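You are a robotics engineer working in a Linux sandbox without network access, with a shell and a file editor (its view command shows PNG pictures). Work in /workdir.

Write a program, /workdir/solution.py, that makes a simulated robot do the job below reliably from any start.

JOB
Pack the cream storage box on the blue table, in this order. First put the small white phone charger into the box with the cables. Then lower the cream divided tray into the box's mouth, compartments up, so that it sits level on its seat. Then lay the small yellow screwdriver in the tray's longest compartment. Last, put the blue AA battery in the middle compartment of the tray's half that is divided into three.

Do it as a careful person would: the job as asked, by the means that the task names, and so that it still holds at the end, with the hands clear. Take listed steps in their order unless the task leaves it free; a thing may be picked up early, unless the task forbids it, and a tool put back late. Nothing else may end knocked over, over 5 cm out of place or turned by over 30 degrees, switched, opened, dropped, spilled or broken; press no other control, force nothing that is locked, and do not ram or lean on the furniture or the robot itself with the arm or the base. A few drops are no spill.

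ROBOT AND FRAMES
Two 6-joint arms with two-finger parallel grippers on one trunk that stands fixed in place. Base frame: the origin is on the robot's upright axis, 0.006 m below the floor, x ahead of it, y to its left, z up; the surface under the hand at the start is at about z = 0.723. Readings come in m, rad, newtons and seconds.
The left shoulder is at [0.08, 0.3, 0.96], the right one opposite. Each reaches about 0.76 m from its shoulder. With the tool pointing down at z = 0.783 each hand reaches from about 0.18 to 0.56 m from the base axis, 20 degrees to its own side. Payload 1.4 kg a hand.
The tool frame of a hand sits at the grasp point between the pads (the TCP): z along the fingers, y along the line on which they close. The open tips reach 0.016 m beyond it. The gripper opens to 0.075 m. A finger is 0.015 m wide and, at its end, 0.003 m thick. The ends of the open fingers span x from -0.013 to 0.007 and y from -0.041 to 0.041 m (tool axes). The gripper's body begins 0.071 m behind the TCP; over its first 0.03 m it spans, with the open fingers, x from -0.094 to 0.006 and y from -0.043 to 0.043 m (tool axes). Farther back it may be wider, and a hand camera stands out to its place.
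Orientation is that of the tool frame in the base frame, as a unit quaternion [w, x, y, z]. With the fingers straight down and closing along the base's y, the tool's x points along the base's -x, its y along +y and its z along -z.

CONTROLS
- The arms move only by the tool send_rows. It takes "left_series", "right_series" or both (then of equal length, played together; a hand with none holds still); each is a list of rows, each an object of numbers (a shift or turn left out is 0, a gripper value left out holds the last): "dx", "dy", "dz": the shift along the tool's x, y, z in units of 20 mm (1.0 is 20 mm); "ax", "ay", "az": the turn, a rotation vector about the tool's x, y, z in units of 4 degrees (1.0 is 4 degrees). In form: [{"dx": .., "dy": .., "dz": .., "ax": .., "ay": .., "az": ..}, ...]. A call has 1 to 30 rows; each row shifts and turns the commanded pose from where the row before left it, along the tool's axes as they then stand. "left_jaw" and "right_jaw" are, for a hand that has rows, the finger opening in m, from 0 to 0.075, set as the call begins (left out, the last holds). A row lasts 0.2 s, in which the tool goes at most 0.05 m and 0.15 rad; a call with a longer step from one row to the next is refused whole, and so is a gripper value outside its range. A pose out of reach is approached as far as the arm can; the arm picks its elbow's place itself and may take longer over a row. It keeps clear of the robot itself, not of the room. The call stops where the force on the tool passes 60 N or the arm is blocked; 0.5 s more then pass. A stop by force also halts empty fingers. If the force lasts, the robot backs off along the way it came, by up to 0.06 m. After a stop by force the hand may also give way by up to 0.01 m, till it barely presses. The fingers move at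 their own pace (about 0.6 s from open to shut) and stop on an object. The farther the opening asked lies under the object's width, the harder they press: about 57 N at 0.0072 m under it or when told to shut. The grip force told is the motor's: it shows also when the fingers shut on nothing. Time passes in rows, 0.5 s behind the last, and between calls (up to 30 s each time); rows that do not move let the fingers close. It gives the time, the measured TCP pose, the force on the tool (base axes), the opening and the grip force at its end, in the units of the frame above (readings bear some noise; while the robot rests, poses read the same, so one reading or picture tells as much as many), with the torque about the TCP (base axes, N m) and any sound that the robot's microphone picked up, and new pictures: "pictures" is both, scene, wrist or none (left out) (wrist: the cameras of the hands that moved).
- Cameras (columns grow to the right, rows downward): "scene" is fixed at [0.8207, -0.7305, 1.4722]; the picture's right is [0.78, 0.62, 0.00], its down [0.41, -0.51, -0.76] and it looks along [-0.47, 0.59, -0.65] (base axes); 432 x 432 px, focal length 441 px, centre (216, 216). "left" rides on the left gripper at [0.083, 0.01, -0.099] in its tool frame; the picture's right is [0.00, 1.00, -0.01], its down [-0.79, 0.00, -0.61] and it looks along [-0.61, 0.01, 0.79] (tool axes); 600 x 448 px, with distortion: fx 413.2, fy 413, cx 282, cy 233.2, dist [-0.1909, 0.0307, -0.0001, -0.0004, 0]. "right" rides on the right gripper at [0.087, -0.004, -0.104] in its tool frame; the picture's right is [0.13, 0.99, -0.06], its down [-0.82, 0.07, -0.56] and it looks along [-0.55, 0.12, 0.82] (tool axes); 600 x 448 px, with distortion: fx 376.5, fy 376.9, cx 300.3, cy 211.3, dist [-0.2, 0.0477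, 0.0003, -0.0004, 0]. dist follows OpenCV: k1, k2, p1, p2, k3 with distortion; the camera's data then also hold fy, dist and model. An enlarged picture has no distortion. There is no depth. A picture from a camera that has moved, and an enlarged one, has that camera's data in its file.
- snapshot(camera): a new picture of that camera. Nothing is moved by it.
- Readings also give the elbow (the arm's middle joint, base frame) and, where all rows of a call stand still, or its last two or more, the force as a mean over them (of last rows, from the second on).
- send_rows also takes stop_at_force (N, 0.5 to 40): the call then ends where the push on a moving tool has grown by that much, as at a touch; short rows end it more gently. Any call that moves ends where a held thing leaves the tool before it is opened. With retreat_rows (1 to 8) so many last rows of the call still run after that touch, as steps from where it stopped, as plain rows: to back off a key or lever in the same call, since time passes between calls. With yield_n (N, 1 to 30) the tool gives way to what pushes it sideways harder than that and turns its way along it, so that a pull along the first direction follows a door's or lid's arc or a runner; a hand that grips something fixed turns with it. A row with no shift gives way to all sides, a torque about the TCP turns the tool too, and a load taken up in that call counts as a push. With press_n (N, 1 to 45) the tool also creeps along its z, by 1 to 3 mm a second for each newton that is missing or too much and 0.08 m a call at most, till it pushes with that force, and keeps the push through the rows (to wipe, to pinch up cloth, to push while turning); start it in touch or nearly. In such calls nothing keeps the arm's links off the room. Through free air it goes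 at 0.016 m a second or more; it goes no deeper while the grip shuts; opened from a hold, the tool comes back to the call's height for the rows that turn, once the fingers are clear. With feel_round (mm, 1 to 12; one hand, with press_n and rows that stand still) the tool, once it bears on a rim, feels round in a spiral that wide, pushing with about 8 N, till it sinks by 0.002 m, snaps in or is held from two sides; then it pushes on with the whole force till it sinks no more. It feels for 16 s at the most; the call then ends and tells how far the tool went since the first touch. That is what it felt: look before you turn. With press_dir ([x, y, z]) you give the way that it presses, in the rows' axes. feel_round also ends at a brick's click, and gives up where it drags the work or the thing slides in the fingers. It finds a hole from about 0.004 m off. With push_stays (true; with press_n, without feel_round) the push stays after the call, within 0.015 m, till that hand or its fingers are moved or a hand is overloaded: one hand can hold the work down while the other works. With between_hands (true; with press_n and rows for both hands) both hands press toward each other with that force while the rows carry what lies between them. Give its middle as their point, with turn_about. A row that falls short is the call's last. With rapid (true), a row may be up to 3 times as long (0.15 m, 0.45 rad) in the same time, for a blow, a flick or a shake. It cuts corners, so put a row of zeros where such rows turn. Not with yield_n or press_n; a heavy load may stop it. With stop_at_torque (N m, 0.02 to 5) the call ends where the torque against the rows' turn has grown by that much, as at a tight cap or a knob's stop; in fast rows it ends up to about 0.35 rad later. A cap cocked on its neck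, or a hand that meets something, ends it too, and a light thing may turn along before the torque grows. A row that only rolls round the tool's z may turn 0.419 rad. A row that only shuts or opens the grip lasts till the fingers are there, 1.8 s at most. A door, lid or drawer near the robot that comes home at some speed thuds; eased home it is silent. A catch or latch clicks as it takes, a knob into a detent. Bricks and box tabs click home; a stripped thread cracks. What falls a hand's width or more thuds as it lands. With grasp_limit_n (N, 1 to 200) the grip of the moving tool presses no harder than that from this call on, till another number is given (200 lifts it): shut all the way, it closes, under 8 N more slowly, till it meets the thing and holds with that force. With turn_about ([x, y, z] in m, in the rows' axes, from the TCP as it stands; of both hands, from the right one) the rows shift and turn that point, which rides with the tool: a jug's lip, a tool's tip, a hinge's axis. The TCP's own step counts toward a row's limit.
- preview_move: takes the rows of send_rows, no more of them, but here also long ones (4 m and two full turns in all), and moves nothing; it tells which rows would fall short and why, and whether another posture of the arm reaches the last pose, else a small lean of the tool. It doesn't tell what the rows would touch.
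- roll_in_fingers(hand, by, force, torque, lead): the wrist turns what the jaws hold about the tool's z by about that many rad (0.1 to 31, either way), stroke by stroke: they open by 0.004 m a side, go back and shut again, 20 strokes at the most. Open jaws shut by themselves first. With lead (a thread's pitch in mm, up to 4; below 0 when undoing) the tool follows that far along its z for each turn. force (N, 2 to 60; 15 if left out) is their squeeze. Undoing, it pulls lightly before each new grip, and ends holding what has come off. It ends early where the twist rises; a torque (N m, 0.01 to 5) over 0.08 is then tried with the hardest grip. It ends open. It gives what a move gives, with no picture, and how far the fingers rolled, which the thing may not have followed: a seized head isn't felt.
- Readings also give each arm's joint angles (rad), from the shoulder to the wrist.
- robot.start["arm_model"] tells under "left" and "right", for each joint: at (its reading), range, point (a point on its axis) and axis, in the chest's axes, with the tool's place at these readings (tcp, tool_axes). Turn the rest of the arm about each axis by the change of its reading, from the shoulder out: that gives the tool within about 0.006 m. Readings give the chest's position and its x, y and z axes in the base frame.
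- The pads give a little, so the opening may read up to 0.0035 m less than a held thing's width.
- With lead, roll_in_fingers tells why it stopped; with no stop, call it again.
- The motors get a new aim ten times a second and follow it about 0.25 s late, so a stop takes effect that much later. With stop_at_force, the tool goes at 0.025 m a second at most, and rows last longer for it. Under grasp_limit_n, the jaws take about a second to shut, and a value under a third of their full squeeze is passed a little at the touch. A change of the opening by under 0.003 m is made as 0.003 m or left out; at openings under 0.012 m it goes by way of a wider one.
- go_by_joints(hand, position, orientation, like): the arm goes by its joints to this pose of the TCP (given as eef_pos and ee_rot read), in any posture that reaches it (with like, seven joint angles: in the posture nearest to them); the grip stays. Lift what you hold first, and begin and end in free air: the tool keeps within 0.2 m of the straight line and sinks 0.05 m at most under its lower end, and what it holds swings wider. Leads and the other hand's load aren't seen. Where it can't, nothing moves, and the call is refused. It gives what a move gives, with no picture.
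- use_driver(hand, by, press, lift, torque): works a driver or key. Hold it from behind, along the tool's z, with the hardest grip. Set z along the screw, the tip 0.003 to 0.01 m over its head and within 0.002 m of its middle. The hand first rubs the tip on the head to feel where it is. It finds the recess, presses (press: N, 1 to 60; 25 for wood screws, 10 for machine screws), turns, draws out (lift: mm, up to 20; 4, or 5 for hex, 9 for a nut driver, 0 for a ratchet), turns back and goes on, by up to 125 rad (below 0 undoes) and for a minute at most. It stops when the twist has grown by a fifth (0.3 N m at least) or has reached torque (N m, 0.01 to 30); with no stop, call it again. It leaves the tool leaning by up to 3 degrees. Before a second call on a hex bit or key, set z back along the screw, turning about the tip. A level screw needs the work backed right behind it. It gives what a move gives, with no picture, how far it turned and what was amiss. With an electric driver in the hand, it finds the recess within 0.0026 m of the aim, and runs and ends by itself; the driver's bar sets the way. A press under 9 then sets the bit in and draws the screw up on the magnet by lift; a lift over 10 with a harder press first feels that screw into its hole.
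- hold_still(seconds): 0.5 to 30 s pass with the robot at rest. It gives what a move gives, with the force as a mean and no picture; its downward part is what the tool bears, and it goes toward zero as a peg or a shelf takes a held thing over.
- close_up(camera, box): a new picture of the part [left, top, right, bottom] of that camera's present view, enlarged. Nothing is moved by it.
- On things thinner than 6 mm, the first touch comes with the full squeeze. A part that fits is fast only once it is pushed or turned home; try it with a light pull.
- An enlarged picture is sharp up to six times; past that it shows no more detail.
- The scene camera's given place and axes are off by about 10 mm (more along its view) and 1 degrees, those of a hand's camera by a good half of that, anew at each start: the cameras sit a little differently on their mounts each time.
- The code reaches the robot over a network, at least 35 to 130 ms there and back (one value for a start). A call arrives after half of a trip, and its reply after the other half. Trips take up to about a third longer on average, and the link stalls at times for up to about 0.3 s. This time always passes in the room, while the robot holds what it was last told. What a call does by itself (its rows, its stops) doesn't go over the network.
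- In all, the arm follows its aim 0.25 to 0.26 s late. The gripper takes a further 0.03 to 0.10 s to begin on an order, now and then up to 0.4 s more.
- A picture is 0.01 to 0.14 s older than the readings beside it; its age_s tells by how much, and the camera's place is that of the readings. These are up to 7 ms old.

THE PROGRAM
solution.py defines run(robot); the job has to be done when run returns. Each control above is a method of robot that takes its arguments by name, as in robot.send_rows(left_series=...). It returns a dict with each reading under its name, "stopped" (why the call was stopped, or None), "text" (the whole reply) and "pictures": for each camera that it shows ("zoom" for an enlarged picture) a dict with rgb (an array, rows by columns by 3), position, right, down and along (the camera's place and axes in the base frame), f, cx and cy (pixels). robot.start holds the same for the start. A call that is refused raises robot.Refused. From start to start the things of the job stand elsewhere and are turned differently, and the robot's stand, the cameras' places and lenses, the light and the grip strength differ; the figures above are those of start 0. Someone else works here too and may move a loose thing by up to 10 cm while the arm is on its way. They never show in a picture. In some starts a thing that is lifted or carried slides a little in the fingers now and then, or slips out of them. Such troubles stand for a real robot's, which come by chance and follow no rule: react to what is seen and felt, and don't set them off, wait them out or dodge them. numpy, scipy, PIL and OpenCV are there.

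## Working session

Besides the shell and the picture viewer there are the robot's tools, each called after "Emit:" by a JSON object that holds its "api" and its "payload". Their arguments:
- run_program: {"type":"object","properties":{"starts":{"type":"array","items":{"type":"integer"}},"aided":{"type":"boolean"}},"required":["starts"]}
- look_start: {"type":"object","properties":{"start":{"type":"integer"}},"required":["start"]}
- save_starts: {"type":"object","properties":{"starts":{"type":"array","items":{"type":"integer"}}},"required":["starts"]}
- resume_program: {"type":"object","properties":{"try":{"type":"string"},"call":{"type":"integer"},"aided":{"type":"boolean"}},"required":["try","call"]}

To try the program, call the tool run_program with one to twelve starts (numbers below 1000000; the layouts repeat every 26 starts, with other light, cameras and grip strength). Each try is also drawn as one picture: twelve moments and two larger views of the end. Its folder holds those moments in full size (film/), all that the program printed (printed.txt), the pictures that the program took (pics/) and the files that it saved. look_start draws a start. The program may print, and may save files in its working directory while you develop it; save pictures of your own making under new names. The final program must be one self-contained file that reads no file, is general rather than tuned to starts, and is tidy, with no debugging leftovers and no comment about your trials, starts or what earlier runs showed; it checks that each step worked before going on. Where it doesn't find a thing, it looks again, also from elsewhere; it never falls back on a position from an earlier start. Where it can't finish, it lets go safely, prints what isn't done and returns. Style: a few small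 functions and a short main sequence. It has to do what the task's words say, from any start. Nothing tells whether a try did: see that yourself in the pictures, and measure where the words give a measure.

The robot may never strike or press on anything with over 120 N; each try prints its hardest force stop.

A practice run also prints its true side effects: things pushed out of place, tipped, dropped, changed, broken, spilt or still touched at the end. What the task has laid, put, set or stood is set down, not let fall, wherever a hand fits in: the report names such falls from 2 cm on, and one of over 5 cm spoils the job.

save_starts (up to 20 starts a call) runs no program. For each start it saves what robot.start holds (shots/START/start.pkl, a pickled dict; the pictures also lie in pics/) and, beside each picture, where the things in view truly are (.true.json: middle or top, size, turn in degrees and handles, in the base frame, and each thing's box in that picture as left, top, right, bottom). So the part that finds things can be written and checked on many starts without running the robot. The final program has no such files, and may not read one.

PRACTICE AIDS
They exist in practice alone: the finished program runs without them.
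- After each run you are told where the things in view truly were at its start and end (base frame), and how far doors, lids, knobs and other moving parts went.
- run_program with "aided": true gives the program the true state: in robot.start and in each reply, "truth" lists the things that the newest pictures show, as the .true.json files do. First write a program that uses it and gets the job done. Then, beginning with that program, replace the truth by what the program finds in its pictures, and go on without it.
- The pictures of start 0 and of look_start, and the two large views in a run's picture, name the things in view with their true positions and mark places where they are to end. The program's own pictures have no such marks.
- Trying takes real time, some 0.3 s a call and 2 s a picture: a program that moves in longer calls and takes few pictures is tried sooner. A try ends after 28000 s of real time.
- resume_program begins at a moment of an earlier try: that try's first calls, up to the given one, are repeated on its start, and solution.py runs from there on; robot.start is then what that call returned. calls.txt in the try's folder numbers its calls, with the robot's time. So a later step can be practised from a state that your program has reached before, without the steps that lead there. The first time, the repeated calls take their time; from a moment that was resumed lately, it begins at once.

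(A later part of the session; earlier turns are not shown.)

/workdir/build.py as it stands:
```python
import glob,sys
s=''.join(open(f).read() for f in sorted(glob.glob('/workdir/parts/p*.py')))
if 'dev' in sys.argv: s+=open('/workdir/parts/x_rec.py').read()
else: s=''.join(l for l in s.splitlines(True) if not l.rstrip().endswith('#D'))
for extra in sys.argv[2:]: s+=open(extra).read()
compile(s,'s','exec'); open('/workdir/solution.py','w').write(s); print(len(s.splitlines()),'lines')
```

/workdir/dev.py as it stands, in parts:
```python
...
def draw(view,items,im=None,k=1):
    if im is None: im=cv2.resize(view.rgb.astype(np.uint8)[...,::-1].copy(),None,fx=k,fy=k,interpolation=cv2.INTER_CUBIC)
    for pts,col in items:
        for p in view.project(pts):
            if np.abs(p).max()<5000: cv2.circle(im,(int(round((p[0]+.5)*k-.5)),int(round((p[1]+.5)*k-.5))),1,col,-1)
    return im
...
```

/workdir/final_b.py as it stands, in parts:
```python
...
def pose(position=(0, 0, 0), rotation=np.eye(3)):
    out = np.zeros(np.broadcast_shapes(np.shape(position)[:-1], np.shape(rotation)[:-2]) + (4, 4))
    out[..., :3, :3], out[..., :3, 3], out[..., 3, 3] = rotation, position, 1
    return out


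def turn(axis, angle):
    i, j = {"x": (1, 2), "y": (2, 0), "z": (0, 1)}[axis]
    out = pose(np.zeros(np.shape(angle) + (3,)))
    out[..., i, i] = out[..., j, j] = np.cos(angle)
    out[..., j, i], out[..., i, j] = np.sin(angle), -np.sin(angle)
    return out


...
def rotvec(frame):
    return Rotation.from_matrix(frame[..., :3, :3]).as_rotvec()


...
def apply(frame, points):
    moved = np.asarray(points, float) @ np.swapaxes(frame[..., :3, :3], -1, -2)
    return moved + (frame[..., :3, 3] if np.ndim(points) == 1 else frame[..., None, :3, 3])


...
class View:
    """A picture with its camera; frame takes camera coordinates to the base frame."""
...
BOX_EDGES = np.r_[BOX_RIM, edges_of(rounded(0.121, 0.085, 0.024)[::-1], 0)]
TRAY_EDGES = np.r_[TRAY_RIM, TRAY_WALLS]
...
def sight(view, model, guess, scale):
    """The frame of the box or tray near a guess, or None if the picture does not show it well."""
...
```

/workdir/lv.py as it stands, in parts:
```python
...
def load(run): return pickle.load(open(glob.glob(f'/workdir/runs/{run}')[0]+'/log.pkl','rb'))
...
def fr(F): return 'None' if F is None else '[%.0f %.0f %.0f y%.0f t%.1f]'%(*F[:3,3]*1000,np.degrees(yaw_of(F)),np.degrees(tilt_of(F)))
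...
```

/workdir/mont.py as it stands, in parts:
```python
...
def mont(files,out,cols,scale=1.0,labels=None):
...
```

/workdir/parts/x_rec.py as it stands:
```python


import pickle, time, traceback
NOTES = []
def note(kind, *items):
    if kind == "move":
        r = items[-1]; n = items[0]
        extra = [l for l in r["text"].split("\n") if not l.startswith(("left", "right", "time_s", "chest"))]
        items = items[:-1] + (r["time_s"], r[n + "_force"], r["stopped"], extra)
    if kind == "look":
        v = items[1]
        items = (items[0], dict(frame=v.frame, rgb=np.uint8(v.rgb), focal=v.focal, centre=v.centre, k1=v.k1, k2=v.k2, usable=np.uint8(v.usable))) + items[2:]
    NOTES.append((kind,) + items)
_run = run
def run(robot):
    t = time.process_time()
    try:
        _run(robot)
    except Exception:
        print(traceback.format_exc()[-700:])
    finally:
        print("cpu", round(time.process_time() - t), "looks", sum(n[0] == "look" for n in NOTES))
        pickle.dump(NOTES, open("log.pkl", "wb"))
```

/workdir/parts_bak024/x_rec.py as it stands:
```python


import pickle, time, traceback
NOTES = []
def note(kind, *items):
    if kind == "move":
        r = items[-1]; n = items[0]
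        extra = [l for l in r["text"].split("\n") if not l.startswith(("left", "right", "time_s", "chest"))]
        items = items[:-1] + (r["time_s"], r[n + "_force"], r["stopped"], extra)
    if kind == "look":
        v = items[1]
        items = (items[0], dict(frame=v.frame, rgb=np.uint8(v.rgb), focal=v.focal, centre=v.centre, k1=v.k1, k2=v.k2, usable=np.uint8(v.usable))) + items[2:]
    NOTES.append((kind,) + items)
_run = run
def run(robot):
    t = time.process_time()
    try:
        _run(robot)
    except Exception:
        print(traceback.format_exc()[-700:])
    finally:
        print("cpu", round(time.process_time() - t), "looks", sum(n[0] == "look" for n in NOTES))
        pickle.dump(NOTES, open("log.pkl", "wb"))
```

Emit:
{"api": "run_program", "payload": {"starts": [320,321,322,323,324,325,326,327,328,329,330,331]}}

```text
start 320: the program ran to its end; ended at 378 s after 234 calls; force stops 0; side effects: none; picture: runs/030_start320/film.png
truly, at the start (base frame, m): phone charger middle [0.354, -0.364, 0.801], turned 154.0 degrees; divided tray middle [0.445, 0.323, 0.81], turned -123.0 degrees; tray seat in the storage box's mouth top [0.472, -0.028, 0.921], turned 2.0 degrees; small screwdriver middle [0.449, -0.387, 0.795], turned -50.0 degrees; long tray compartment top [0.39, 0.317, 0.792], turned -123.0 degrees; aa battery middle [0.545, -0.221, 0.797], turned -5.0 degrees; middle tray compartment top [0.476, 0.293, 0.792], turned -123.0 degrees; black audio cable middle [0.44, -0.125, 0.866]; grey cable middle [0.431, -0.123, 0.858]; grey cable USB plug middle [0.463, -0.118, 0.871], turned -85.0 degrees; first audio cable jack middle [0.446, -0.075, 0.875], turned -59.0 degrees; monitor power adapter middle [0.428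, -0.071, 0.843], turned 93.0 degrees; laptop power adapter middle [0.506, -0.084, 0.875], turned -89.0 degrees; thin black cable middle [0.441, -0.062, 0.864]; router power adapter middle [0.494, -0.071, 0.843], turned 93.0 degrees; coiled cable jack middle [0.406, -0.045, 0.876], turned 20.0 degrees
truly, at the end (base frame, m): divided tray middle [0.473, -0.028, 0.942], turned -88.0 degrees; tray seat in the storage box's mouth top [0.472, -0.028, 0.921], turned 2.0 degrees; small screwdriver middle [0.438, -0.061, 0.93], turned 118.0 degrees; long tray compartment top [0.432, -0.064, 0.924], turned -88.0 degrees; aa battery middle [0.504, -0.028, 0.931], turned -171.0 degrees; middle tray compartment top [0.516, -0.035, 0.924], turned -88.0 degrees
truly, parts that move: blower switch slides from 0 (shut) to 10 (open) mm: -0 at the start, -0 to -0 on the way, -0 at the end; left lid latch turns from 0 (shut) to 100 (open) degrees: 0.1 at the start, 0.1 to 0.1 on the way, 0.1 at the end; lid carry handle turns from 0 (shut) to 180 (open) degrees: -0 at the start, -0 to -0 on the way, -0 at the end; right lid latch turns from 0 (shut) to 100 (open) degrees: 86.6 at the start, 86.6 to 86.6 on the way, 86.6 at the end
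Setback: it slipped out of the fingers
The box is packed.

start 321: the program ran to its end; ended at 303 s after 186 calls; force stops 0; side effects: none; picture: runs/030_start321/film.png
truly, at the start (base frame, m): phone charger middle [0.32, -0.35, 0.725], turned 119.0 degrees; divided tray middle [0.416, 0.218, 0.733], turned -138.0 degrees; tray seat in the storage box's mouth top [0.444, -0.097, 0.831], turned -7.0 degrees; small screwdriver middle [0.445, -0.306, 0.72], turned -133.0 degrees; long tray compartment top [0.367, 0.225, 0.717], turned -138.0 degrees; aa battery middle [0.289, -0.263, 0.721], turned -133.0 degrees; middle tray compartment top [0.435, 0.184, 0.717], turned -138.0 degrees; black audio cable middle [0.403, -0.179, 0.783]; first audio cable jack middle [0.415, -0.135, 0.79], turned -68.0 degrees; laptop power adapter middle [0.467, -0.15, 0.79], turned -98.0 degrees; thin cable jack middle [0.442, -0.146, 0.781], turned 180.0 degrees; thin black cable middle [0.413, -0.123, 0.781]; monitor power adapter middle [0.399, -0.129, 0.762], turned 84.0 degrees; router power adapter middle [0.458, -0.138, 0.762], turned 84.0 degrees; coiled black cable middle [0.419, -0.107, 0.792]; coiled cable jack middle [0.385, -0.104, 0.792], turned 11.0 degrees
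truly, at the end (base frame, m): divided tray middle [0.445, -0.098, 0.85], turned -97.0 degrees; tray seat in the storage box's mouth top [0.444, -0.097, 0.831], turned -7.0 degrees; small screwdriver middle [0.406, -0.121, 0.839], turned -81.0 degrees; long tray compartment top [0.404, -0.124, 0.834], turned -97.0 degrees; aa battery middle [0.48, -0.112, 0.841], turned -74.0 degrees; middle tray compartment top [0.482, -0.11, 0.834], turned -97.0 degrees
truly, parts that move: left lid latch turns from 0 (shut) to 100 (open) degrees: 0 at the start, 0 to 0 on the way, 0 at the end; blower switch slides from 0 (shut) to 8 (open) mm: -0 at the start, -0 to -0 on the way, -0 at the end; lid carry handle turns from 0 (shut) to 180 (open) degrees: -0 at the start, -0 to -0 on the way, -0 at the end; blower fan turns from 0 (shut) to 360 (open) degrees: -0 at the start, -0 to -0 on the way, -0 at the end; right lid latch turns from 0 (shut) to 100 (open) degrees: 86.6 at the start, 86.6 to 86.6 on the way, 86.6 at the end
The box is packed.

start 322: the program ran to its end; ended at 305 s after 189 calls; force stops 0; side effects: none; picture: runs/030_start322/film.png
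truly, at the start (base frame, m): phone charger middle [0.386, -0.326, 0.786], turned -18.0 degrees; divided tray middle [0.479, 0.352, 0.795], turned 93.0 degrees; tray seat in the storage box's mouth top [0.453, -0.003, 0.902], turned 160.0 degrees; small screwdriver middle [0.48, -0.452, 0.781], turned 74.0 degrees; long tray compartment top [0.518, 0.388, 0.778], turned 93.0 degrees; aa battery middle [0.37, -0.222, 0.783], turned 132.0 degrees; middle tray compartment top [0.437, 0.358, 0.778], turned 93.0 degrees; blower cord middle [0.409, -0.077, 0.845]; hot air blower middle [0.427, -0.078, 0.839], turned 160.0 degrees; grey cable USB plug middle [0.492, 0.075, 0.854], turned 73.0 degrees; laptop power adapter middle [0.441, 0.059, 0.857], turned 70.0 degrees; black audio cable middle [0.516, 0.074, 0.849]; grey cable middle [0.523, 0.068, 0.841]; router power adapter middle [0.448, 0.043, 0.827], turned -109.0 degrees; blower plug middle [0.413, -0.031, 0.823], turned -81.0 degrees; modem middle [0.452, -0.04, 0.795], turned -110.0 degrees
truly, at the end (base frame, m): divided tray middle [0.453, -0.002, 0.923], turned 70.0 degrees; tray seat in the storage box's mouth top [0.453, -0.003, 0.902], turned 160.0 degrees; small screwdriver middle [0.501, 0.018, 0.911], turned 101.0 degrees; long tray compartment top [0.504, 0.016, 0.905], turned 70.0 degrees; aa battery middle [0.419, 0.022, 0.913], turned 131.0 degrees; middle tray compartment top [0.417, 0.02, 0.905], turned 70.0 degrees
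truly, parts that move: blower switch slides from 0 (shut) to 9 (open) mm: -0 at the start, -0 to -0 on the way, -0 at the end; blower fan turns from 0 (shut) to 360 (open) degrees: -0 at the start, -0 to -0 on the way, -0 at the end
The box is packed.

start 323: the program ran to its end; ended at 305 s after 185 calls; force stops 0; side effects: none; picture: runs/030_start323/film.png
truly, at the start (base frame, m): phone charger middle [0.61, -0.284, 0.732], turned 144.0 degrees; divided tray middle [0.509, 0.288, 0.741], turned -174.0 degrees; tray seat in the storage box's mouth top [0.543, -0.069, 0.84], turned 8.0 degrees; small screwdriver middle [0.634, -0.385, 0.727], turned 168.0 degrees; long tray compartment top [0.473, 0.323, 0.724], turned -174.0 degrees; aa battery middle [0.545, -0.343, 0.728], turned 134.0 degrees; middle tray compartment top [0.505, 0.249, 0.724], turned -174.0 degrees; grey cable middle [0.515, -0.158, 0.784]; black audio cable middle [0.523, -0.16, 0.791]; first audio cable jack middle [0.523, -0.114, 0.799], turned -54.0 degrees; coiled cable jack middle [0.486, -0.09, 0.801], turned 25.0 degrees; monitor power adapter middle [0.506, -0.112, 0.77], turned 99.0 degrees; thin black cable middle [0.518, -0.102, 0.789]; coiled black cable middle [0.52, -0.086, 0.8]; storage box middle [0.543, -0.069, 0.798], turned 8.0 degrees; hot air blower middle [0.534, 0.005, 0.783], turned 10.0 degrees
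truly, at the end (base frame, m): divided tray middle [0.544, -0.071, 0.859], turned -83.0 degrees; tray seat in the storage box's mouth top [0.543, -0.069, 0.84], turned 8.0 degrees; small screwdriver middle [0.513, -0.116, 0.849], turned -90.0 degrees; long tray compartment top [0.51, -0.107, 0.843], turned -83.0 degrees; aa battery middle [0.576, -0.069, 0.85], turned -172.0 degrees; middle tray compartment top [0.583, -0.073, 0.843], turned -83.0 degrees
truly, parts that move: blower switch slides from 0 (shut) to 9 (open) mm: -0 at the start, -0 to -0 on the way, -0 at the end; left lid latch turns from 0 (shut) to 100 (open) degrees: 0.2 at the start, 0.2 to 0.2 on the way, 0.2 at the end; lid carry handle turns from 0 (shut) to 180 (open) degrees: -0 at the start, -0 to -0 on the way, -0 at the end; right lid latch turns from 0 (shut) to 100 (open) degrees: 90.5 at the start, 90.5 to 90.5 on the way, 90.5 at the end
The box is packed.

start 324: the program ran to its end; ended at 322 s after 207 calls; force stops 0; side effects: none; picture: runs/030_start324/film.png
truly, at the start (base frame, m): phone charger middle [0.515, -0.277, 0.798], turned 61.0 degrees; divided tray middle [0.588, 0.272, 0.808], turned -16.0 degrees; tray seat in the storage box's mouth top [0.567, -0.071, 0.916], turned -3.0 degrees; small screwdriver middle [0.718, -0.341, 0.793], turned 63.0 degrees; long tray compartment top [0.609, 0.222, 0.79], turned -16.0 degrees; aa battery middle [0.615, -0.265, 0.795], turned -120.0 degrees; middle tray compartment top [0.608, 0.31, 0.79], turned -16.0 degrees; coiled cable USB plug middle [0.492, -0.163, 0.863], turned -168.0 degrees; grey cable middle [0.519, -0.159, 0.855]; black audio cable middle [0.528, -0.163, 0.862]; grey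 cable USB plug middle [0.551, -0.158, 0.867], turned -90.0 degrees; first audio cable jack middle [0.538, -0.114, 0.871], turned -64.0 degrees; monitor power adapter middle [0.52, -0.109, 0.84], turned 89.0 degrees; coiled cable jack middle [0.501, -0.082, 0.873], turned 15.0 degrees; thin black cable middle [0.534, -0.101, 0.86]; coiled black cable middle [0.539, -0.084, 0.872]
truly, at the end (base frame, m): divided tray middle [0.566, -0.071, 0.937], turned -93.0 degrees; tray seat in the storage box's mouth top [0.567, -0.071, 0.916], turned -3.0 degrees; small screwdriver middle [0.527, -0.101, 0.925], turned 93.0 degrees; long tray compartment top [0.523, -0.103, 0.919], turned -93.0 degrees; aa battery middle [0.601, -0.076, 0.927], turned -179.0 degrees; middle tray compartment top [0.608, -0.081, 0.919], turned -93.0 degrees
truly, parts that move: blower switch slides from 0 (shut) to 9 (open) mm: -0 at the start, -0 to -0 on the way, -0 at the end
The box is packed.

start 325: the program ran to its end; ended at 285 s after 182 calls; force stops 0; side effects: none; picture: runs/030_start325/film.png
truly, at the start (base frame, m): phone charger middle [0.414, -0.308, 0.731], turned -178.0 degrees; divided tray middle [0.396, 0.345, 0.74], turned -81.0 degrees; small screwdriver middle [0.595, -0.276, 0.726], turned -22.0 degrees; long tray compartment top [0.362, 0.308, 0.723], turned -81.0 degrees; aa battery middle [0.483, -0.341, 0.727], turned 60.0 degrees; middle tray compartment top [0.435, 0.344, 0.723], turned -81.0 degrees; laptop power adapter middle [0.486, -0.035, 0.798], turned -99.0 degrees; blower plug middle [0.513, 0.044, 0.786], turned 136.0 degrees; storage box middle [0.465, 0.021, 0.798], turned -9.0 degrees; coiled black cable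 middle [0.438, 0.011, 0.8]; storage box lid middle [0.678, 0.323, 0.745], turned -86.0 degrees; router power adapter middle [0.477, -0.021, 0.769], turned 82.0 degrees; wide paint brush middle [0.686, -0.239, 0.728], turned -86.0 degrees; lid carry handle middle [0.717, 0.325, 0.758], turned to -0.0 degrees (shut 0.0, open 180.0); right lid latch middle [0.688, 0.173, 0.734], turned to 92.0 degrees (shut 0.0, open 100.0); left lid latch middle [0.669, 0.465, 0.732], turned to 0.1 degrees (shut 0.0, open 100.0)
truly, at the end (base frame, m): divided tray middle [0.464, 0.023, 0.86], turned 81.0 degrees; tray seat in the storage box's mouth top [0.465, 0.021, 0.84], turned -9.0 degrees; small screwdriver middle [0.515, 0.044, 0.849], turned 98.0 degrees; long tray compartment top [0.507, 0.048, 0.843], turned 81.0 degrees; aa battery middle [0.432, 0.039, 0.85], turned 112.0 degrees; middle tray compartment top [0.427, 0.036, 0.843], turned 81.0 degrees
truly, parts that move: lid carry handle turns from 0 (shut) to 180 (open) degrees: -0 at the start, -0 to -0 on the way, -0 at the end; right lid latch turns from 0 (shut) to 100 (open) degrees: 92 at the start, 92 to 92 on the way, 92 at the end; left lid latch turns from 0 (shut) to 100 (open) degrees: 0.1 at the start, 0.1 to 0.1 on the way, 0.1 at the end; blower switch slides from 0 (shut) to 9 (open) mm: -0 at the start, -0 to -0 on the way, -0 at the end
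The box is packed.

start 326: the program ran to its end; ended at 314 s after 194 calls; force stops 0; side effects: none; picture: runs/030_start326/film.png
truly, at the start (base frame, m): phone charger middle [0.387, -0.201, 0.718], turned 63.0 degrees; divided tray middle [0.397, 0.312, 0.726], turned -139.0 degrees; tray seat in the storage box's mouth top [0.445, 0.035, 0.825], turned 0.0 degrees; small screwdriver middle [0.465, -0.335, 0.713], turned 86.0 degrees; long tray compartment top [0.348, 0.32, 0.71], turned -139.0 degrees; aa battery middle [0.461, -0.252, 0.714], turned 167.0 degrees; middle tray compartment top [0.416, 0.278, 0.71], turned -139.0 degrees; blower cord middle [0.46, 0.114, 0.782]; hot air blower middle [0.446, 0.11, 0.769], turned 4.0 degrees; black audio cable middle [0.414, -0.051, 0.777]; blower plug middle [0.488, 0.065, 0.772], turned 144.0 degrees; modem middle [0.434, 0.068, 0.726], turned 90.0 degrees; storage box middle [0.445, 0.035, 0.783], turned 0.0 degrees; coiled black cable middle [0.42, 0.022, 0.785]; storage box lid middle [0.655, 0.323, 0.731], turned -87.0 degrees; laptop power adapter middle [0.474, -0.015, 0.784], turned -91.0 degrees
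truly, at the end (base frame, m): divided tray middle [0.444, 0.036, 0.844], turned 90.0 degrees
truly, parts that move: lid carry handle turns from 0 (shut) to 180 (open) degrees: -0 at the start, -0 to -0 on the way, -0 at the end; blower switch slides from 0 (shut) to 9 (open) mm: -0 at the start, -0 to -0 on the way, -0 at the end; blower fan turns from 0 (shut) to 360 (open) degrees: 0 at the start, 0 to 0 on the way, 0 at the end; left lid latch turns from 0 (shut) to 100 (open) degrees: 0 at the start, 0 to 0 on the way, 0 at the end
The box is packed.

start 327: the program ran to its end; ended at 292 s after 194 calls; force stops 0; side effects: none; picture: runs/030_start327/film.png
truly, at the start (base frame, m): phone charger middle [0.354, -0.27, 0.738], turned -168.0 degrees; divided tray middle [0.472, 0.303, 0.747], turned -27.0 degrees; tray seat in the storage box's mouth top [0.441, -0.077, 0.848], turned 0.0 degrees; small screwdriver middle [0.417, -0.363, 0.734], turned -1.0 degrees; long tray compartment top [0.483, 0.254, 0.731], turned -27.0 degrees; aa battery middle [0.511, -0.41, 0.735], turned -7.0 degrees; middle tray compartment top [0.497, 0.334, 0.731], turned -27.0 degrees; coiled cable USB plug middle [0.376, -0.167, 0.799], turned -165.0 degrees; black audio cable middle [0.409, -0.165, 0.798]; grey cable middle [0.401, -0.163, 0.791]; grey cable USB plug middle [0.431, -0.159, 0.803], turned -87.0 degrees; first audio cable jack middle [0.416, -0.119, 0.806], turned -61.0 degrees; laptop power adapter middle [0.471, -0.129, 0.806], turned -91.0 degrees; thin black cable middle [0.412, -0.107, 0.796]; monitor power adapter middle [0.399, -0.115, 0.777], turned 91.0 degrees; router power adapter middle [0.46, -0.117, 0.777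], turned 91.0 degrees
truly, at the end (base frame, m): divided tray middle [0.44, -0.078, 0.868], turned -90.0 degrees; tray seat in the storage box's mouth top [0.441, -0.077, 0.848], turned 0.0 degrees; small screwdriver middle [0.402, -0.108, 0.857], turned 108.0 degrees; long tray compartment top [0.401, -0.11, 0.851], turned -90.0 degrees; aa battery middle [0.475, -0.077, 0.858], turned -64.0 degrees; middle tray compartment top [0.479, -0.086, 0.851], turned -90.0 degrees
truly, parts that move: blower switch slides from 0 (shut) to 9 (open) mm: -0 at the start, -0 to -0 on the way, -0 at the end; blower fan turns from 0 (shut) to 360 (open) degrees: 0 at the start, 0 to 0 on the way, -0 at the end; left lid latch turns from 0 (shut) to 100 (open) degrees: 0.1 at the start, 0.1 to 0.1 on the way, 0.1 at the end; lid carry handle turns from 0 (shut) to 180 (open) degrees: -0 at the start, -0 to -0 on the way, -0 at the end; right lid latch turns from 0 (shut) to 100 (open) degrees: 86.6 at the start, 86.6 to 86.6 on the way, 86.6 at the end
The box is packed.

start 328: the program ran to its end; ended at 569 s after 323 calls; force stops 0; side effects: none; picture: runs/030_start328/film.png
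truly, at the start (base frame, m): phone charger middle [0.309, -0.316, 0.714], turned -52.0 degrees; divided tray middle [0.491, 0.225, 0.723], turned 82.0 degrees; tray seat in the storage box's mouth top [0.427, -0.095, 0.819], turned 4.0 degrees; small screwdriver middle [0.447, -0.318, 0.71], turned -65.0 degrees; long tray compartment top [0.532, 0.251, 0.707], turned 82.0 degrees; aa battery middle [0.313, -0.379, 0.711], turned 117.0 degrees; middle tray compartment top [0.455, 0.237, 0.707], turned 82.0 degrees; black audio cable middle [0.404, -0.181, 0.772]; first audio cable jack middle [0.406, -0.137, 0.779], turned -56.0 degrees; thin cable jack middle [0.435, -0.142, 0.77], turned -169.0 degrees; laptop power adapter middle [0.46, -0.142, 0.779], turned -86.0 degrees; thin black cable middle [0.402, -0.125, 0.769]; monitor power adapter middle [0.39, -0.134, 0.751], turned 96.0 degrees; coiled cable jack middle [0.371, -0.113, 0.781], turned 22.0 degrees; coiled black cable middle [0.405, -0.109, 0.78]; router power adapter middle [0.448, -0.131, 0.751], turned 95.0 degrees
truly, at the end (base frame, m): phone charger middle [0.402, -0.072, 0.78], turned -81.0 degrees; divided tray middle [0.485, 0.232, 0.723], turned 81.0 degrees; tray seat in the storage box's mouth top [0.427, -0.095, 0.819], turned 4.0 degrees; small screwdriver middle [0.447, -0.318, 0.71], turned -65.0 degrees; long tray compartment top [0.527, 0.256, 0.707], turned 81.0 degrees; aa battery middle [0.313, -0.379, 0.711], turned 117.0 degrees; middle tray compartment top [0.45, 0.245, 0.707], turned 81.0 degrees; black audio cable middle [0.404, -0.18, 0.773]; first audio cable jack middle [0.407, -0.13, 0.781], turned -56.0 degrees; coiled cable jack middle [0.372, -0.106, 0.783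], turned 23.0 degrees; thin black cable middle [0.402, -0.125, 0.77]
truly, parts that move: left lid latch turns from 0 (shut) to 100 (open) degrees: 0.2 at the start, 0.2 to 0.2 on the way, 0.2 at the end; lid carry handle turns from 0 (shut) to 180 (open) degrees: -0 at the start, -0 to -0 on the way, -0 at the end; blower switch slides from 0 (shut) to 8 (open) mm: -0 at the start, -0 to -0 on the way, -0 at the end; blower fan turns from 0 (shut) to 360 (open) degrees: -0 at the start, -0 to -0 on the way, -0 at the end; right lid latch turns from 0 (shut) to 100 (open) degrees: 94.2 at the start, 94.2 to 94.2 on the way, 94.2 at the end
Setback: the tray does not line up with the box
Setback: the tray does not line up with the box
Setback: the tray does not line up with the box
Setback: the tray does not line up with the box
Setback: the tray does not line up with the box
Setback: the tray does not line up with the box
Setback: the tray does not line up with the box
Setback: the tray does not line up with the box
Setback: the tray does not line up with the box
Not done: seat the tray; lay the screwdriver in the tray; put the battery in the tray

start 329: the program ran to its end; ended at 293 s after 177 calls; force stops 0; side effects: none; picture: runs/030_start329/film.png
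truly, at the start (base frame, m): phone charger middle [0.314, -0.407, 0.739], turned -42.0 degrees; divided tray middle [0.464, 0.229, 0.748], turned 5.0 degrees; tray seat in the storage box's mouth top [0.466, -0.136, 0.847], turned 175.0 degrees; small screwdriver middle [0.465, -0.379, 0.734], turned -174.0 degrees; long tray compartment top [0.499, 0.194, 0.731], turned 5.0 degrees; aa battery middle [0.327, -0.316, 0.736], turned 173.0 degrees; middle tray compartment top [0.468, 0.268, 0.731], turned 5.0 degrees; blower cord middle [0.444, -0.214, 0.804]; blower plug middle [0.42, -0.162, 0.793], turned -40.0 degrees; hot air blower middle [0.459, -0.211, 0.79], turned 178.0 degrees; storage box middle [0.466, -0.136, 0.805], turned 175.0 degrees; modem middle [0.475, -0.17, 0.747], turned -95.0 degrees; coiled black cable middle [0.492, -0.125, 0.807]; laptop power adapter middle [0.441, -0.083, 0.806], turned 84.0 degrees; router power adapter middle [0.451, -0.096, 0.777], turned -94.0 degrees; thin cable jack middle [0.466, -0.087, 0.796], turned 1.0 degrees
truly, at the end (base frame, m): divided tray middle [0.466, -0.138, 0.867], turned 85.0 degrees; tray seat in the storage box's mouth top [0.466, -0.136, 0.847], turned 175.0 degrees; small screwdriver middle [0.505, -0.112, 0.856], turned 93.0 degrees; long tray compartment top [0.507, -0.109, 0.851], turned 85.0 degrees; aa battery middle [0.424, -0.129, 0.857], turned -92.0 degrees; middle tray compartment top [0.428, -0.127, 0.851], turned 85.0 degrees; storage box middle [0.466, -0.136, 0.805], turned 175.0 degrees
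truly, parts that move: left lid latch turns from 0 (shut) to 100 (open) degrees: 0 at the start, 0 to 0 on the way, 0 at the end; blower switch slides from 0 (shut) to 9 (open) mm: -0 at the start, -0 to -0 on the way, -0 at the end; blower fan turns from 0 (shut) to 360 (open) degrees: 0 at the start, 0 to 0 on the way, 0 at the end; lid carry handle turns from 0 (shut) to 180 (open) degrees: -0 at the start, -0 to -0 on the way, -0 at the end; right lid latch turns from 0 (shut) to 100 (open) degrees: 86.7 at the start, 86.7 to 86.7 on the way, 86.7 at the end
The box is packed.

start 330: the program ran to its end; ended at 316 s after 184 calls; force stops 0; side effects: none; picture: runs/030_start330/film.png
truly, at the start (base frame, m): phone charger middle [0.415, -0.243, 0.812], turned 20.0 degrees; divided tray middle [0.447, 0.323, 0.822], turned -56.0 degrees; tray seat in the storage box's mouth top [0.465, -0.037, 0.931], turned -170.0 degrees; small screwdriver middle [0.491, -0.306, 0.807], turned -62.0 degrees; long tray compartment top [0.432, 0.271, 0.804], turned -56.0 degrees; aa battery middle [0.478, -0.386, 0.808], turned -67.0 degrees; middle tray compartment top [0.487, 0.34, 0.804], turned -56.0 degrees; blower cord middle [0.463, -0.126, 0.882]; blower plug middle [0.424, -0.078, 0.871], turned -24.0 degrees; black audio cable middle [0.483, 0.063, 0.877]; storage box middle [0.465, -0.037, 0.885], turned -170.0 degrees; laptop power adapter middle [0.424, 0.013, 0.885], turned 99.0 degrees; thin cable jack middle [0.452, 0.015, 0.875], turned 16.0 degrees; coiled black cable middle [0.489, -0.018, 0.887]; wide paint brush middle [0.689, -0.322, 0.809], turned -92.0 degrees; router power adapter middle [0.438, 0.002, 0.854], turned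 -79.0 degrees
truly, at the end (base frame, m): divided tray middle [0.466, -0.037, 0.952], turned -81.0 degrees; tray seat in the storage box's mouth top [0.465, -0.037, 0.931], turned -170.0 degrees; small screwdriver middle [0.43, -0.081, 0.94], turned 115.0 degrees; long tray compartment top [0.43, -0.079, 0.934], turned -81.0 degrees; aa battery middle [0.515, -0.029, 0.941], turned -79.0 degrees; middle tray compartment top [0.509, -0.039, 0.934], turned -81.0 degrees
truly, parts that move: blower switch slides from 0 (shut) to 9 (open) mm: -0 at the start, -0 to -0 on the way, -0 at the end; blower fan turns from 0 (shut) to 360 (open) degrees: 0 at the start, 0 to 0 on the way, 0 at the end
The box is packed.

start 331: the program ran to its end; ended at 344 s after 198 calls; force stops 0; side effects: none; picture: runs/030_start331/film.png
truly, at the start (base frame, m): phone charger middle [0.446, -0.323, 0.792], turned 72.0 degrees; divided tray middle [0.467, 0.283, 0.801], turned 179.0 degrees; tray seat in the storage box's mouth top [0.463, -0.012, 0.909], turned 104.0 degrees; small screwdriver middle [0.577, -0.302, 0.787], turned 157.0 degrees; long tray compartment top [0.434, 0.325, 0.783], turned 179.0 degrees; aa battery middle [0.488, -0.232, 0.788], turned 174.0 degrees; middle tray compartment top [0.458, 0.241, 0.783], turned 179.0 degrees; coiled cable jack middle [0.493, -0.071, 0.866], turned 122.0 degrees; hot air blower middle [0.384, -0.031, 0.848], turned 108.0 degrees; blower plug middle [0.42, 0.026, 0.85], turned -110.0 degrees; coiled black cable middle [0.484, -0.034, 0.866]; modem middle [0.432, -0.033, 0.801], turned -166.0 degrees; blower cord middle [0.376, -0.018, 0.862]; monitor power adapter middle [0.514, -0.045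, 0.833], turned -164.0 degrees; thin black cable middle [0.502, -0.034, 0.853]; laptop power adapter middle [0.509, 0.033, 0.864], turned 14.0 degrees
truly, at the end (base frame, m): divided tray middle [0.465, -0.013, 0.93], turned -166.0 degrees; tray seat in the storage box's mouth top [0.463, -0.012, 0.909], turned 104.0 degrees; small screwdriver middle [0.415, 0.015, 0.919], turned -158.0 degrees; long tray compartment top [0.421, 0.019, 0.912], turned -166.0 degrees; aa battery middle [0.467, -0.062, 0.92], turned -36.0 degrees; middle tray compartment top [0.467, -0.056, 0.912], turned -166.0 degrees
truly, parts that move: blower switch slides from 0 (shut) to 9 (open) mm: -0 at the start, -0 to -0 on the way, -0 at the end; lid carry handle turns from 0 (shut) to 180 (open) degrees: -0 at the start, -0 to -0 on the way, -0 at the end; right lid latch turns from 0 (shut) to 100 (open) degrees: 86.5 at the start, 86.5 to 86.5 on the way, 86.5 at the end; left lid latch turns from 0 (shut) to 100 (open) degrees: 0.2 at the start, 0.2 to 0.2 on the way, 0.2 at the end
The box is packed.
```

```bash
cd /workdir; ls runs/030_start328/pics | grep png | tr '\n' ' '; cat mont.py; python - <<'E'
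import glob,cv2
from mont import mont
F=sorted(glob.glob('runs/030_start328/pics/*.png'))
F=F[-24:-4]
mont([cv2.imread(f) for f in F],'v/a.png',5,.52,[f.split('/')[-1] for f in F])
E
```

```text
000_left.png 000_right.png 000_scene.png 003_right.png 005_right.png 009_right.png 012_left.png 014_left.png 017_left.png 021_right.png 023_right.png 026_right.png 028_right.png 031_right.png 034_right.png 036_right.png 039_right.png 042_right.png 054_right.png 062_right.png 090_right.png 094_left.png 096_left.png 107_left.png 111_right.png 112_right.png 117_right.png 120_right.png 122_right.png 124_right.png 126_right.png 129_right.png 131_right.png 133_right.png 135_right.png 139_right.png 140_right.png 143_right.png 146_right.png 148_right.png 150_right.png 152_right.png 154_right.png 157_right.png 159_right.png 161_right.png 165_right.png 166_right.png 169_right.png 172_right.png 174_right.png 176_right.png 178_right.png 180_right.png 182_right.png 185_right.png 187_right.png 189_right.png 192_right.png 193_right.png 197_right.png 199_right.png 201_right.png 203_right.png 206_right.png 208_right.png 210_right.png 212_right.png 214_right.png 216_right.png 219_right.png 221_right.png 223_right.png 227_right.png 228_right.png 232_right.png 234_right.png 236_right.png 238_right.png 240_right.png 242_right.png 244_right.png 246_right.png 249_right.png 252_right.png 253_right.png 257_right.png 259_right.png 261_right.png 263_right.png 265_right.png 267_right.png 269_right.png 271_right.png 273_right.png 276_right.png 279_right.png 280_right.png 283_right.png 286_right.png 288_right.png 290_right.png 292_right.png 294_right.png 296_right.png 298_right.png 300_right.png 304_right.png 305_right.png 308_right.png 310_right.png 312_right.png 314_right.png 316_right.png 318_right.png 321_right.png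 323_right.png 325_right.png 328_right.png 329_right.png 332_right.png 335_right.png 337_right.png 339_right.png 341_right.png 343_right.png 345_right.png 347_right.png 349_right.png 351_right.png import sys,cv2,numpy as np
def mont(files,out,cols,scale=1.0,labels=None):
    ims=[cv2.imread(f) if isinstance(f,str) else f for f in files]
    ims=[cv2.resize(i,None,fx=scale,fy=scale,interpolation=cv2.INTER_AREA if scale<1 else cv2.INTER_CUBIC) for i in ims]
    h=max(i.shape[0] for i in ims); w=max(i.shape[1] for i in ims)
    rows=(len(ims)+cols-1)//cols
    M=np.zeros((rows*h,cols*w,3),np.uint8)
    for k,i in enumerate(ims):
        r,c=divmod(k,cols); M[r*h:r*h+i.shape[0],c*w:c*w+i.shape[1]]=i
        if labels: cv2.putText(M,str(labels[k]),(c*w+3,r*h+16),0,0.55,(0,0,255),2)
    cv2.imwrite(out,M)
if __name__=='__main__':
    mont(sys.argv[4:],sys.argv[1],int(sys.argv[2]),float(sys.argv[3]),[f.split('/')[-1][:-4] for f in sys.argv[4:]])
```

View /workdir/v/a.png

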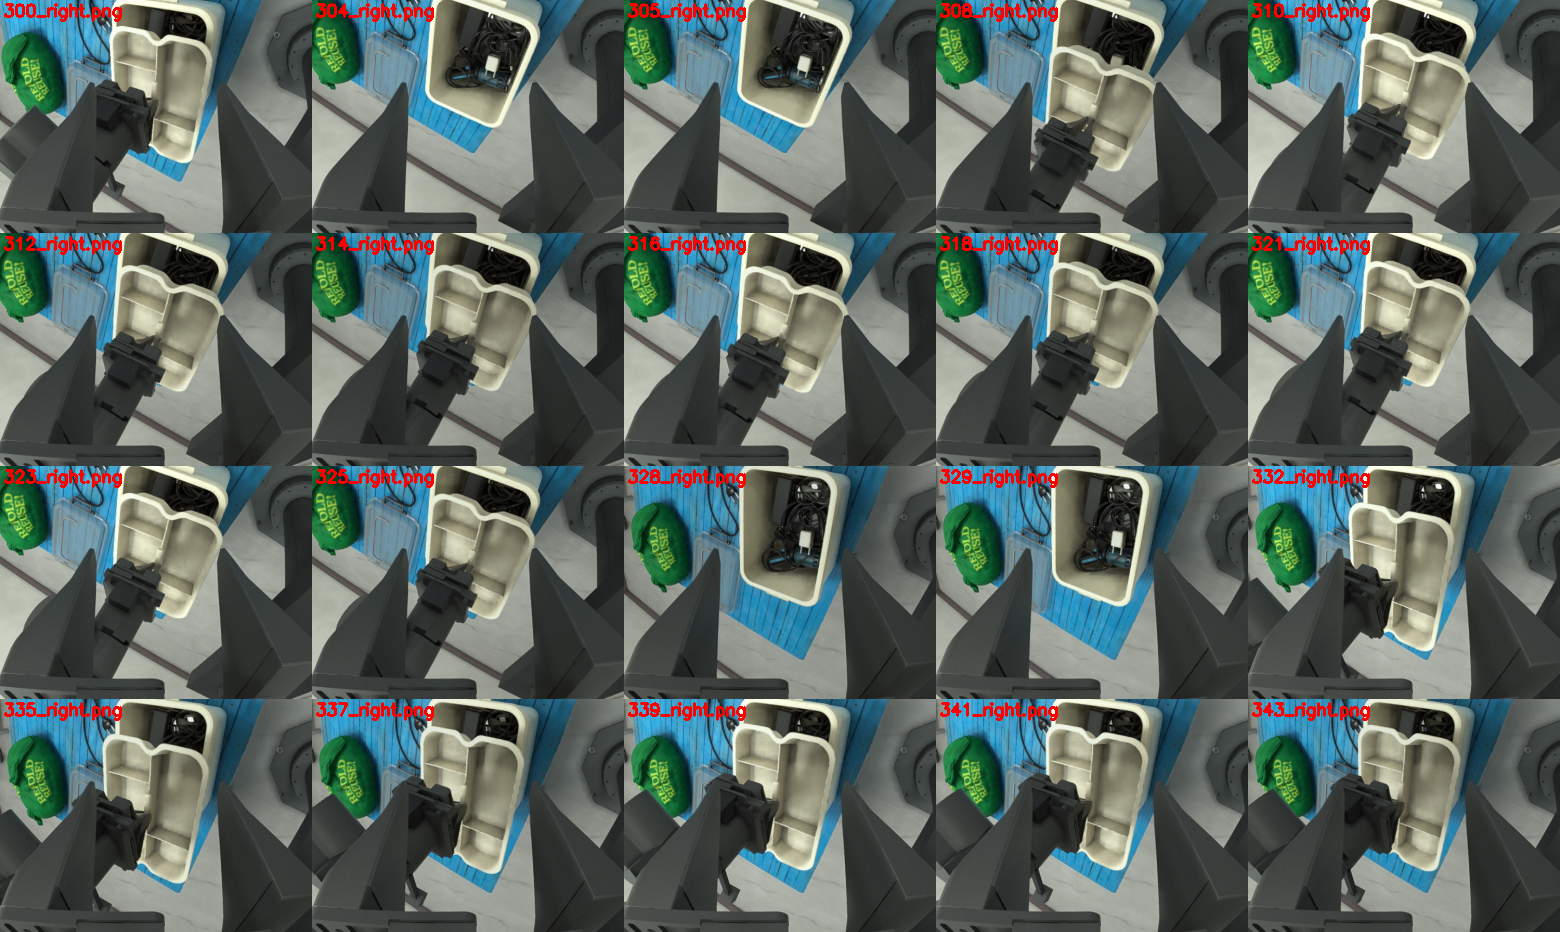

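```bash
cd /workdir && python build.py dev && sed -n 88,135p runs/030_start328/calls.txt | cut -c1-200
```

```text
1277 lines
88 165.3 s send_rows
89 169.5 s send_rows
90 170.3 s send_rows
91 171.1 s send_rows
92 178.3 s send_rows
93 184.3 s send_rows
94 185.2 s send_rows
95 186.0 s send_rows
96 189.5 s send_rows
97 190.3 s send_rows
98 192.2 s send_rows
99 193.0 s send_rows
100 194.6 s send_rows
101 195.4 s send_rows
102 197.0 s send_rows
103 197.8 s send_rows
104 199.6 s send_rows
105 200.4 s send_rows
106 202.0 s send_rows
107 202.8 s send_rows
108 204.4 s send_rows
109 205.2 s send_rows
110 206.8 s send_rows
111 207.6 s send_rows
112 215.2 s send_rows
113 216.8 s send_rows
114 217.6 s send_rows
115 218.4 s send_rows
116 225.3 s send_rows
117 226.2 s send_rows
118 227.0 s send_rows
119 228.8 s send_rows
120 229.6 s send_rows
121 231.2 s send_rows
122 232.0 s send_rows
123 233.6 s send_rows
124 234.4 s send_rows
125 236.0 s send_rows
126 236.7 s send_rows
127 238.5 s send_rows
128 239.3 s send_rows
129 241.1 s send_rows
130 241.8 s send_rows
131 243.6 s send_rows
132 244.3 s send_rows
133 246.0 s send_rows
134 246.8 s send_rows
135 254.2 s send_rows
```

Emit:
{"api": "run_program", "payload": {"starts": [328]}}

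```text
start 328: the program ran to its end; ended at 334 s after 196 calls; force stops 0; side effects: none; picture: runs/031_start328/film.png
truly, at the start (base frame, m): phone charger middle [0.309, -0.316, 0.714], turned -52.0 degrees; divided tray middle [0.491, 0.225, 0.723], turned 82.0 degrees; tray seat in the storage box's mouth top [0.427, -0.095, 0.819], turned 4.0 degrees; small screwdriver middle [0.447, -0.318, 0.71], turned -65.0 degrees; long tray compartment top [0.532, 0.251, 0.707], turned 82.0 degrees; aa battery middle [0.313, -0.379, 0.711], turned 117.0 degrees; middle tray compartment top [0.455, 0.237, 0.707], turned 82.0 degrees; black audio cable middle [0.404, -0.181, 0.772]; first audio cable jack middle [0.406, -0.137, 0.779], turned -56.0 degrees; thin cable jack middle [0.435, -0.142, 0.77], turned -169.0 degrees; laptop power adapter middle [0.46, -0.142, 0.779], turned -86.0 degrees; thin black cable middle [0.402, -0.125, 0.769]; monitor power adapter middle [0.39, -0.134, 0.751], turned 96.0 degrees; coiled cable jack middle [0.371, -0.113, 0.781], turned 22.0 degrees; coiled black cable middle [0.405, -0.109, 0.78]; router power adapter middle [0.448, -0.131, 0.751], turned 95.0 degrees
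truly, at the end (base frame, m): divided tray middle [0.427, -0.094, 0.838], turned -85.0 degrees; tray seat in the storage box's mouth top [0.427, -0.095, 0.819], turned 4.0 degrees; small screwdriver middle [0.389, -0.132, 0.828], turned 106.0 degrees; long tray compartment top [0.392, -0.127, 0.822], turned -85.0 degrees; aa battery middle [0.469, -0.098, 0.828], turned -91.0 degrees; middle tray compartment top [0.464, -0.098, 0.822], turned -85.0 degrees
truly, parts that move: left lid latch turns from 0 (shut) to 100 (open) degrees: 0.2 at the start, 0.2 to 0.2 on the way, 0.2 at the end; lid carry handle turns from 0 (shut) to 180 (open) degrees: -0 at the start, -0 to -0 on the way, -0 at the end; blower switch slides from 0 (shut) to 8 (open) mm: -0 at the start, -0 to -0 on the way, -0 at the end; blower fan turns from 0 (shut) to 360 (open) degrees: -0 at the start, -0 to -0 on the way, -0 at the end; right lid latch turns from 0 (shut) to 100 (open) degrees: 94.2 at the start, 94.2 to 94.2 on the way, 94.2 at the end
The box is packed.
cpu 35 looks 39
```

```bash
cd /workdir && python sm.py 031_start328; python lv.py 031_start328 | grep -A3 "grasp tray" | head; cat runs/030_start328/pics/112_right.json | head -c 900; echo; cat > t31.py <<'E'
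from lv import *
import dev
def pic(run,k,cam='right'):
    d=json.load(open(f'runs/{run}/pics/{k:03d}_{cam}.json')); d=d.get('camera',d) if 'right' not in d else d
    d['rgb']=cv2.imread(f'runs/{run}/pics/{k:03d}_{cam}.png')[...,::-1]; return View(d)
got=[]; dev.note=lambda k,*a: got.append(a[1:4])
s=.935; ims=[]
for b,ks in ((112,[117,120,122,124,126,129,131,133,135]),(140,[143,146,148,150,152,154,157,159,161]),(166,[169,172,174,176,178,180,182,185,187,189]),(329,[332,335,337,339,341,343,345,347,349,351])):
    v=pic('030_start328',b); box=sight(v,BOX_EDGES,pose([.427,-.095,.853])@turn('z',np.radians(-86)),s); print('box',fr(box),got[-1][1:])
    seat=box@pose([0,0,.004*s]); g=seat@pose([0,0,.09])
    for k in ks:
        v=pic('030_start328',k); sight(v,TRAY_EDGES,g,s); g=got[-1][0]; R=inv(seat)@g
        print(k,fr(R),np.degrees(rotvec(R)).round(1),'q%.2f'%got[-1][1])
        if k in(117,126,135,161,189,351): ims.append(draw(v,[(apply(g,TRAY_EDGES[:,:3]*s),(0,160,0)),(apply(box,BOX_EDGES[:,:3]*s),(0,0,255))]))
mont(ims,'v/a.png',3,.86)
E
python t31.py
```

```text
031_start328 s0.934/0.934 s0.7 b1.3 c5.1 c2.8 70Gct0c0 c0.4 z+2 c1.3 (-3,-0) probe-15 c-1.0 134Gt[-5 0 -13 h-0 t30]c2 L85:8/1 L71:2/1 L57:3/0 L50:3/0 L18:2/0 SEAT0..2 s0.1 207Gst17c2 s0.6 z-1 s0.9 (0,-1) probe-13 s-2.1 b0.5 265Gbt0c0 b1.2 z+1 b2.2 (3,2) probe-11 b-0.6 | lag 19@120 F15@170 
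134 grasp tray [-5 0 -13 h-0 t30] 1.776
137 LOOK l [494 220 798 h83 t29]  tray [489 225 736 y83 t0.5] q0.91 seen0.48 s0.934
149 LOOK l [489 221 723 h83 t30]  tray [489 225 737 y83 t0.3] q0.90 seen0.49 s0.934
154 LOOK r [320 -238 1075 h68 t19]
{"position": [0.2726, -0.3307, 1.1657], "right": [-0.9192, 0.3173, -0.2333], "down": [0.0418, 0.6676, 0.7434], "along": [0.3916, 0.6735, -0.6269], "f": 449.3, "cx": 282.4, "cy": 220.3, "fy": 449.9, "dist": [-0.2, 0.048, 0.0009, -0.0014, 0], "model": "radial", "age_s": 0.042}
box [418 -106 844 y-86 t2.5] (np.float64(0.9967532467532467), np.float64(0.9390243902439024))
117 [4 1 66 y0 t14.3] [ -0.8 -14.2   0.3] q0.64
120 [-26 -24 65 y-1 t1.5] [ 0.1 -1.5 -0.6] q0.66
122 [-31 -26 62 y-0 t0.3] [ 0.3  0.1 -0.3] q0.68
124 [-29 -25 57 y-0 t0.2] [-0.  -0.2 -0.2] q0.68
126 [-31 -26 59 y0 t0.3] [-0.1  0.3  0.2] q0.66
129 [-25 -22 52 y1 t0.3] [ 0.3 -0.2  0.6] q0.67
131 [-24 -21 44 y1 t0.1] [0.1 0.1 0.5] q0.68
133 [-25 -21 44 y0 t0.1] [-0.   0.1  0.3] q0.67
135 [-25 -23 46 y-0 t0.4] [-0.4  0.1 -0. ] q0.67
box [417 -110 842 y-86 t2.8] (np.float64(1.0), np.float64(0.9512195121951219))
143 [-36 -29 71 y-0 t0.3] [-0.1  0.3 -0.4] q0.71
146 [-28 -24 58 y-0 t0.8] [-0.  -0.8 -0.5] q0.67
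148 [-29 -26 58 y-1 t0.3] [-0.1 -0.3 -0.5] q0.65
150 [-29 -28 56 y0 t0.3] [-0.3 -0.1  0.1] q0.66
152 [-30 -27 59 y-0 t0.5] [-0.5  0.1 -0. ] q0.67
154 [-26 -22 48 y0 t0.5] [0.5 0.2 0.3] q0.66
157 [-24 -22 44 y-0 t0.3] [ 0.2 -0.2 -0.1] q0.64
159 [-27 -22 44 y0 t0.4] [-0.1  0.4  0. ] q0.63
161 [-26 -21 39 y-0 t0.6] [-0.1  0.6 -0. ] q0.66
box [425 -108 848 y-86 t2.0] (np.float64(0.959866220735786), np.float64(0.9115853658536586))
169 [-41 -28 77 y1 t0.2] [ 0.  -0.2  0.5] q0.75
172 [-39 -31 76 y0 t0.2] [-0.2  0.   0. ] q0.74
174 [-33 -27 59 y-0 t0.3] [-0.2  0.3 -0.1] q0.72
176 [-29 -25 53 y-0 t0.3] [ 0.2  0.2 -0.1] q0.73
178 [-30 -26 52 y-0 t0.5] [ 0.   0.5 -0.1] q0.73
180 [-31 -28 57 y-0 t0.5] [-0.3  0.4 -0.2] q0.74
182 [-24 -23 55 y-0 t0.9] [ 0.5 -0.8 -0.2] q0.73
185 [-25 -23 41 y-0 t0.1] [ 0.  -0.  -0.2] q0.72
187 [-26 -24 45 y-0 t0.2] [-0.2  0.1 -0. ] q0.73
189 [-27 -22 45 y0 t0.2] [-0.1  0.2  0.2] q0.72
box [426 -109 850 y-86 t1.9] (np.float64(0.9612903225806452), np.float64(0.9451219512195121))
332 [-41 -29 76 y1 t0.3] [-0.1  0.3  0.8] q0.74
335 [-39 -31 75 y0 t0.3] [-0.3  0.1  0.1] q0.75
337 [-32 -27 58 y-0 t0.4] [-0.3  0.4 -0.4] q0.73
339 [-29 -25 54 y-0 t0.2] [-0.1  0.1 -0.4] q0.72
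341 [-29 -26 52 y-0 t0.5] [-0.4  0.3 -0.1] q0.73
343 [-31 -26 52 y-0 t0.7] [-0.4  0.7 -0. ] q0.73
345 [-25 -22 55 y0 t1.0] [ 0.8 -0.6  0. ] q0.73
347 [-26 -22 46 y0 t0.4] [ 0.4 -0.1  0. ] q0.73
349 [-26 -22 44 y0 t0.0] [ 0.  -0.   0.1] q0.73
351 [-26 -23 44 y0 t0.2] [-0.1  0.2  0.1] q0.73
```

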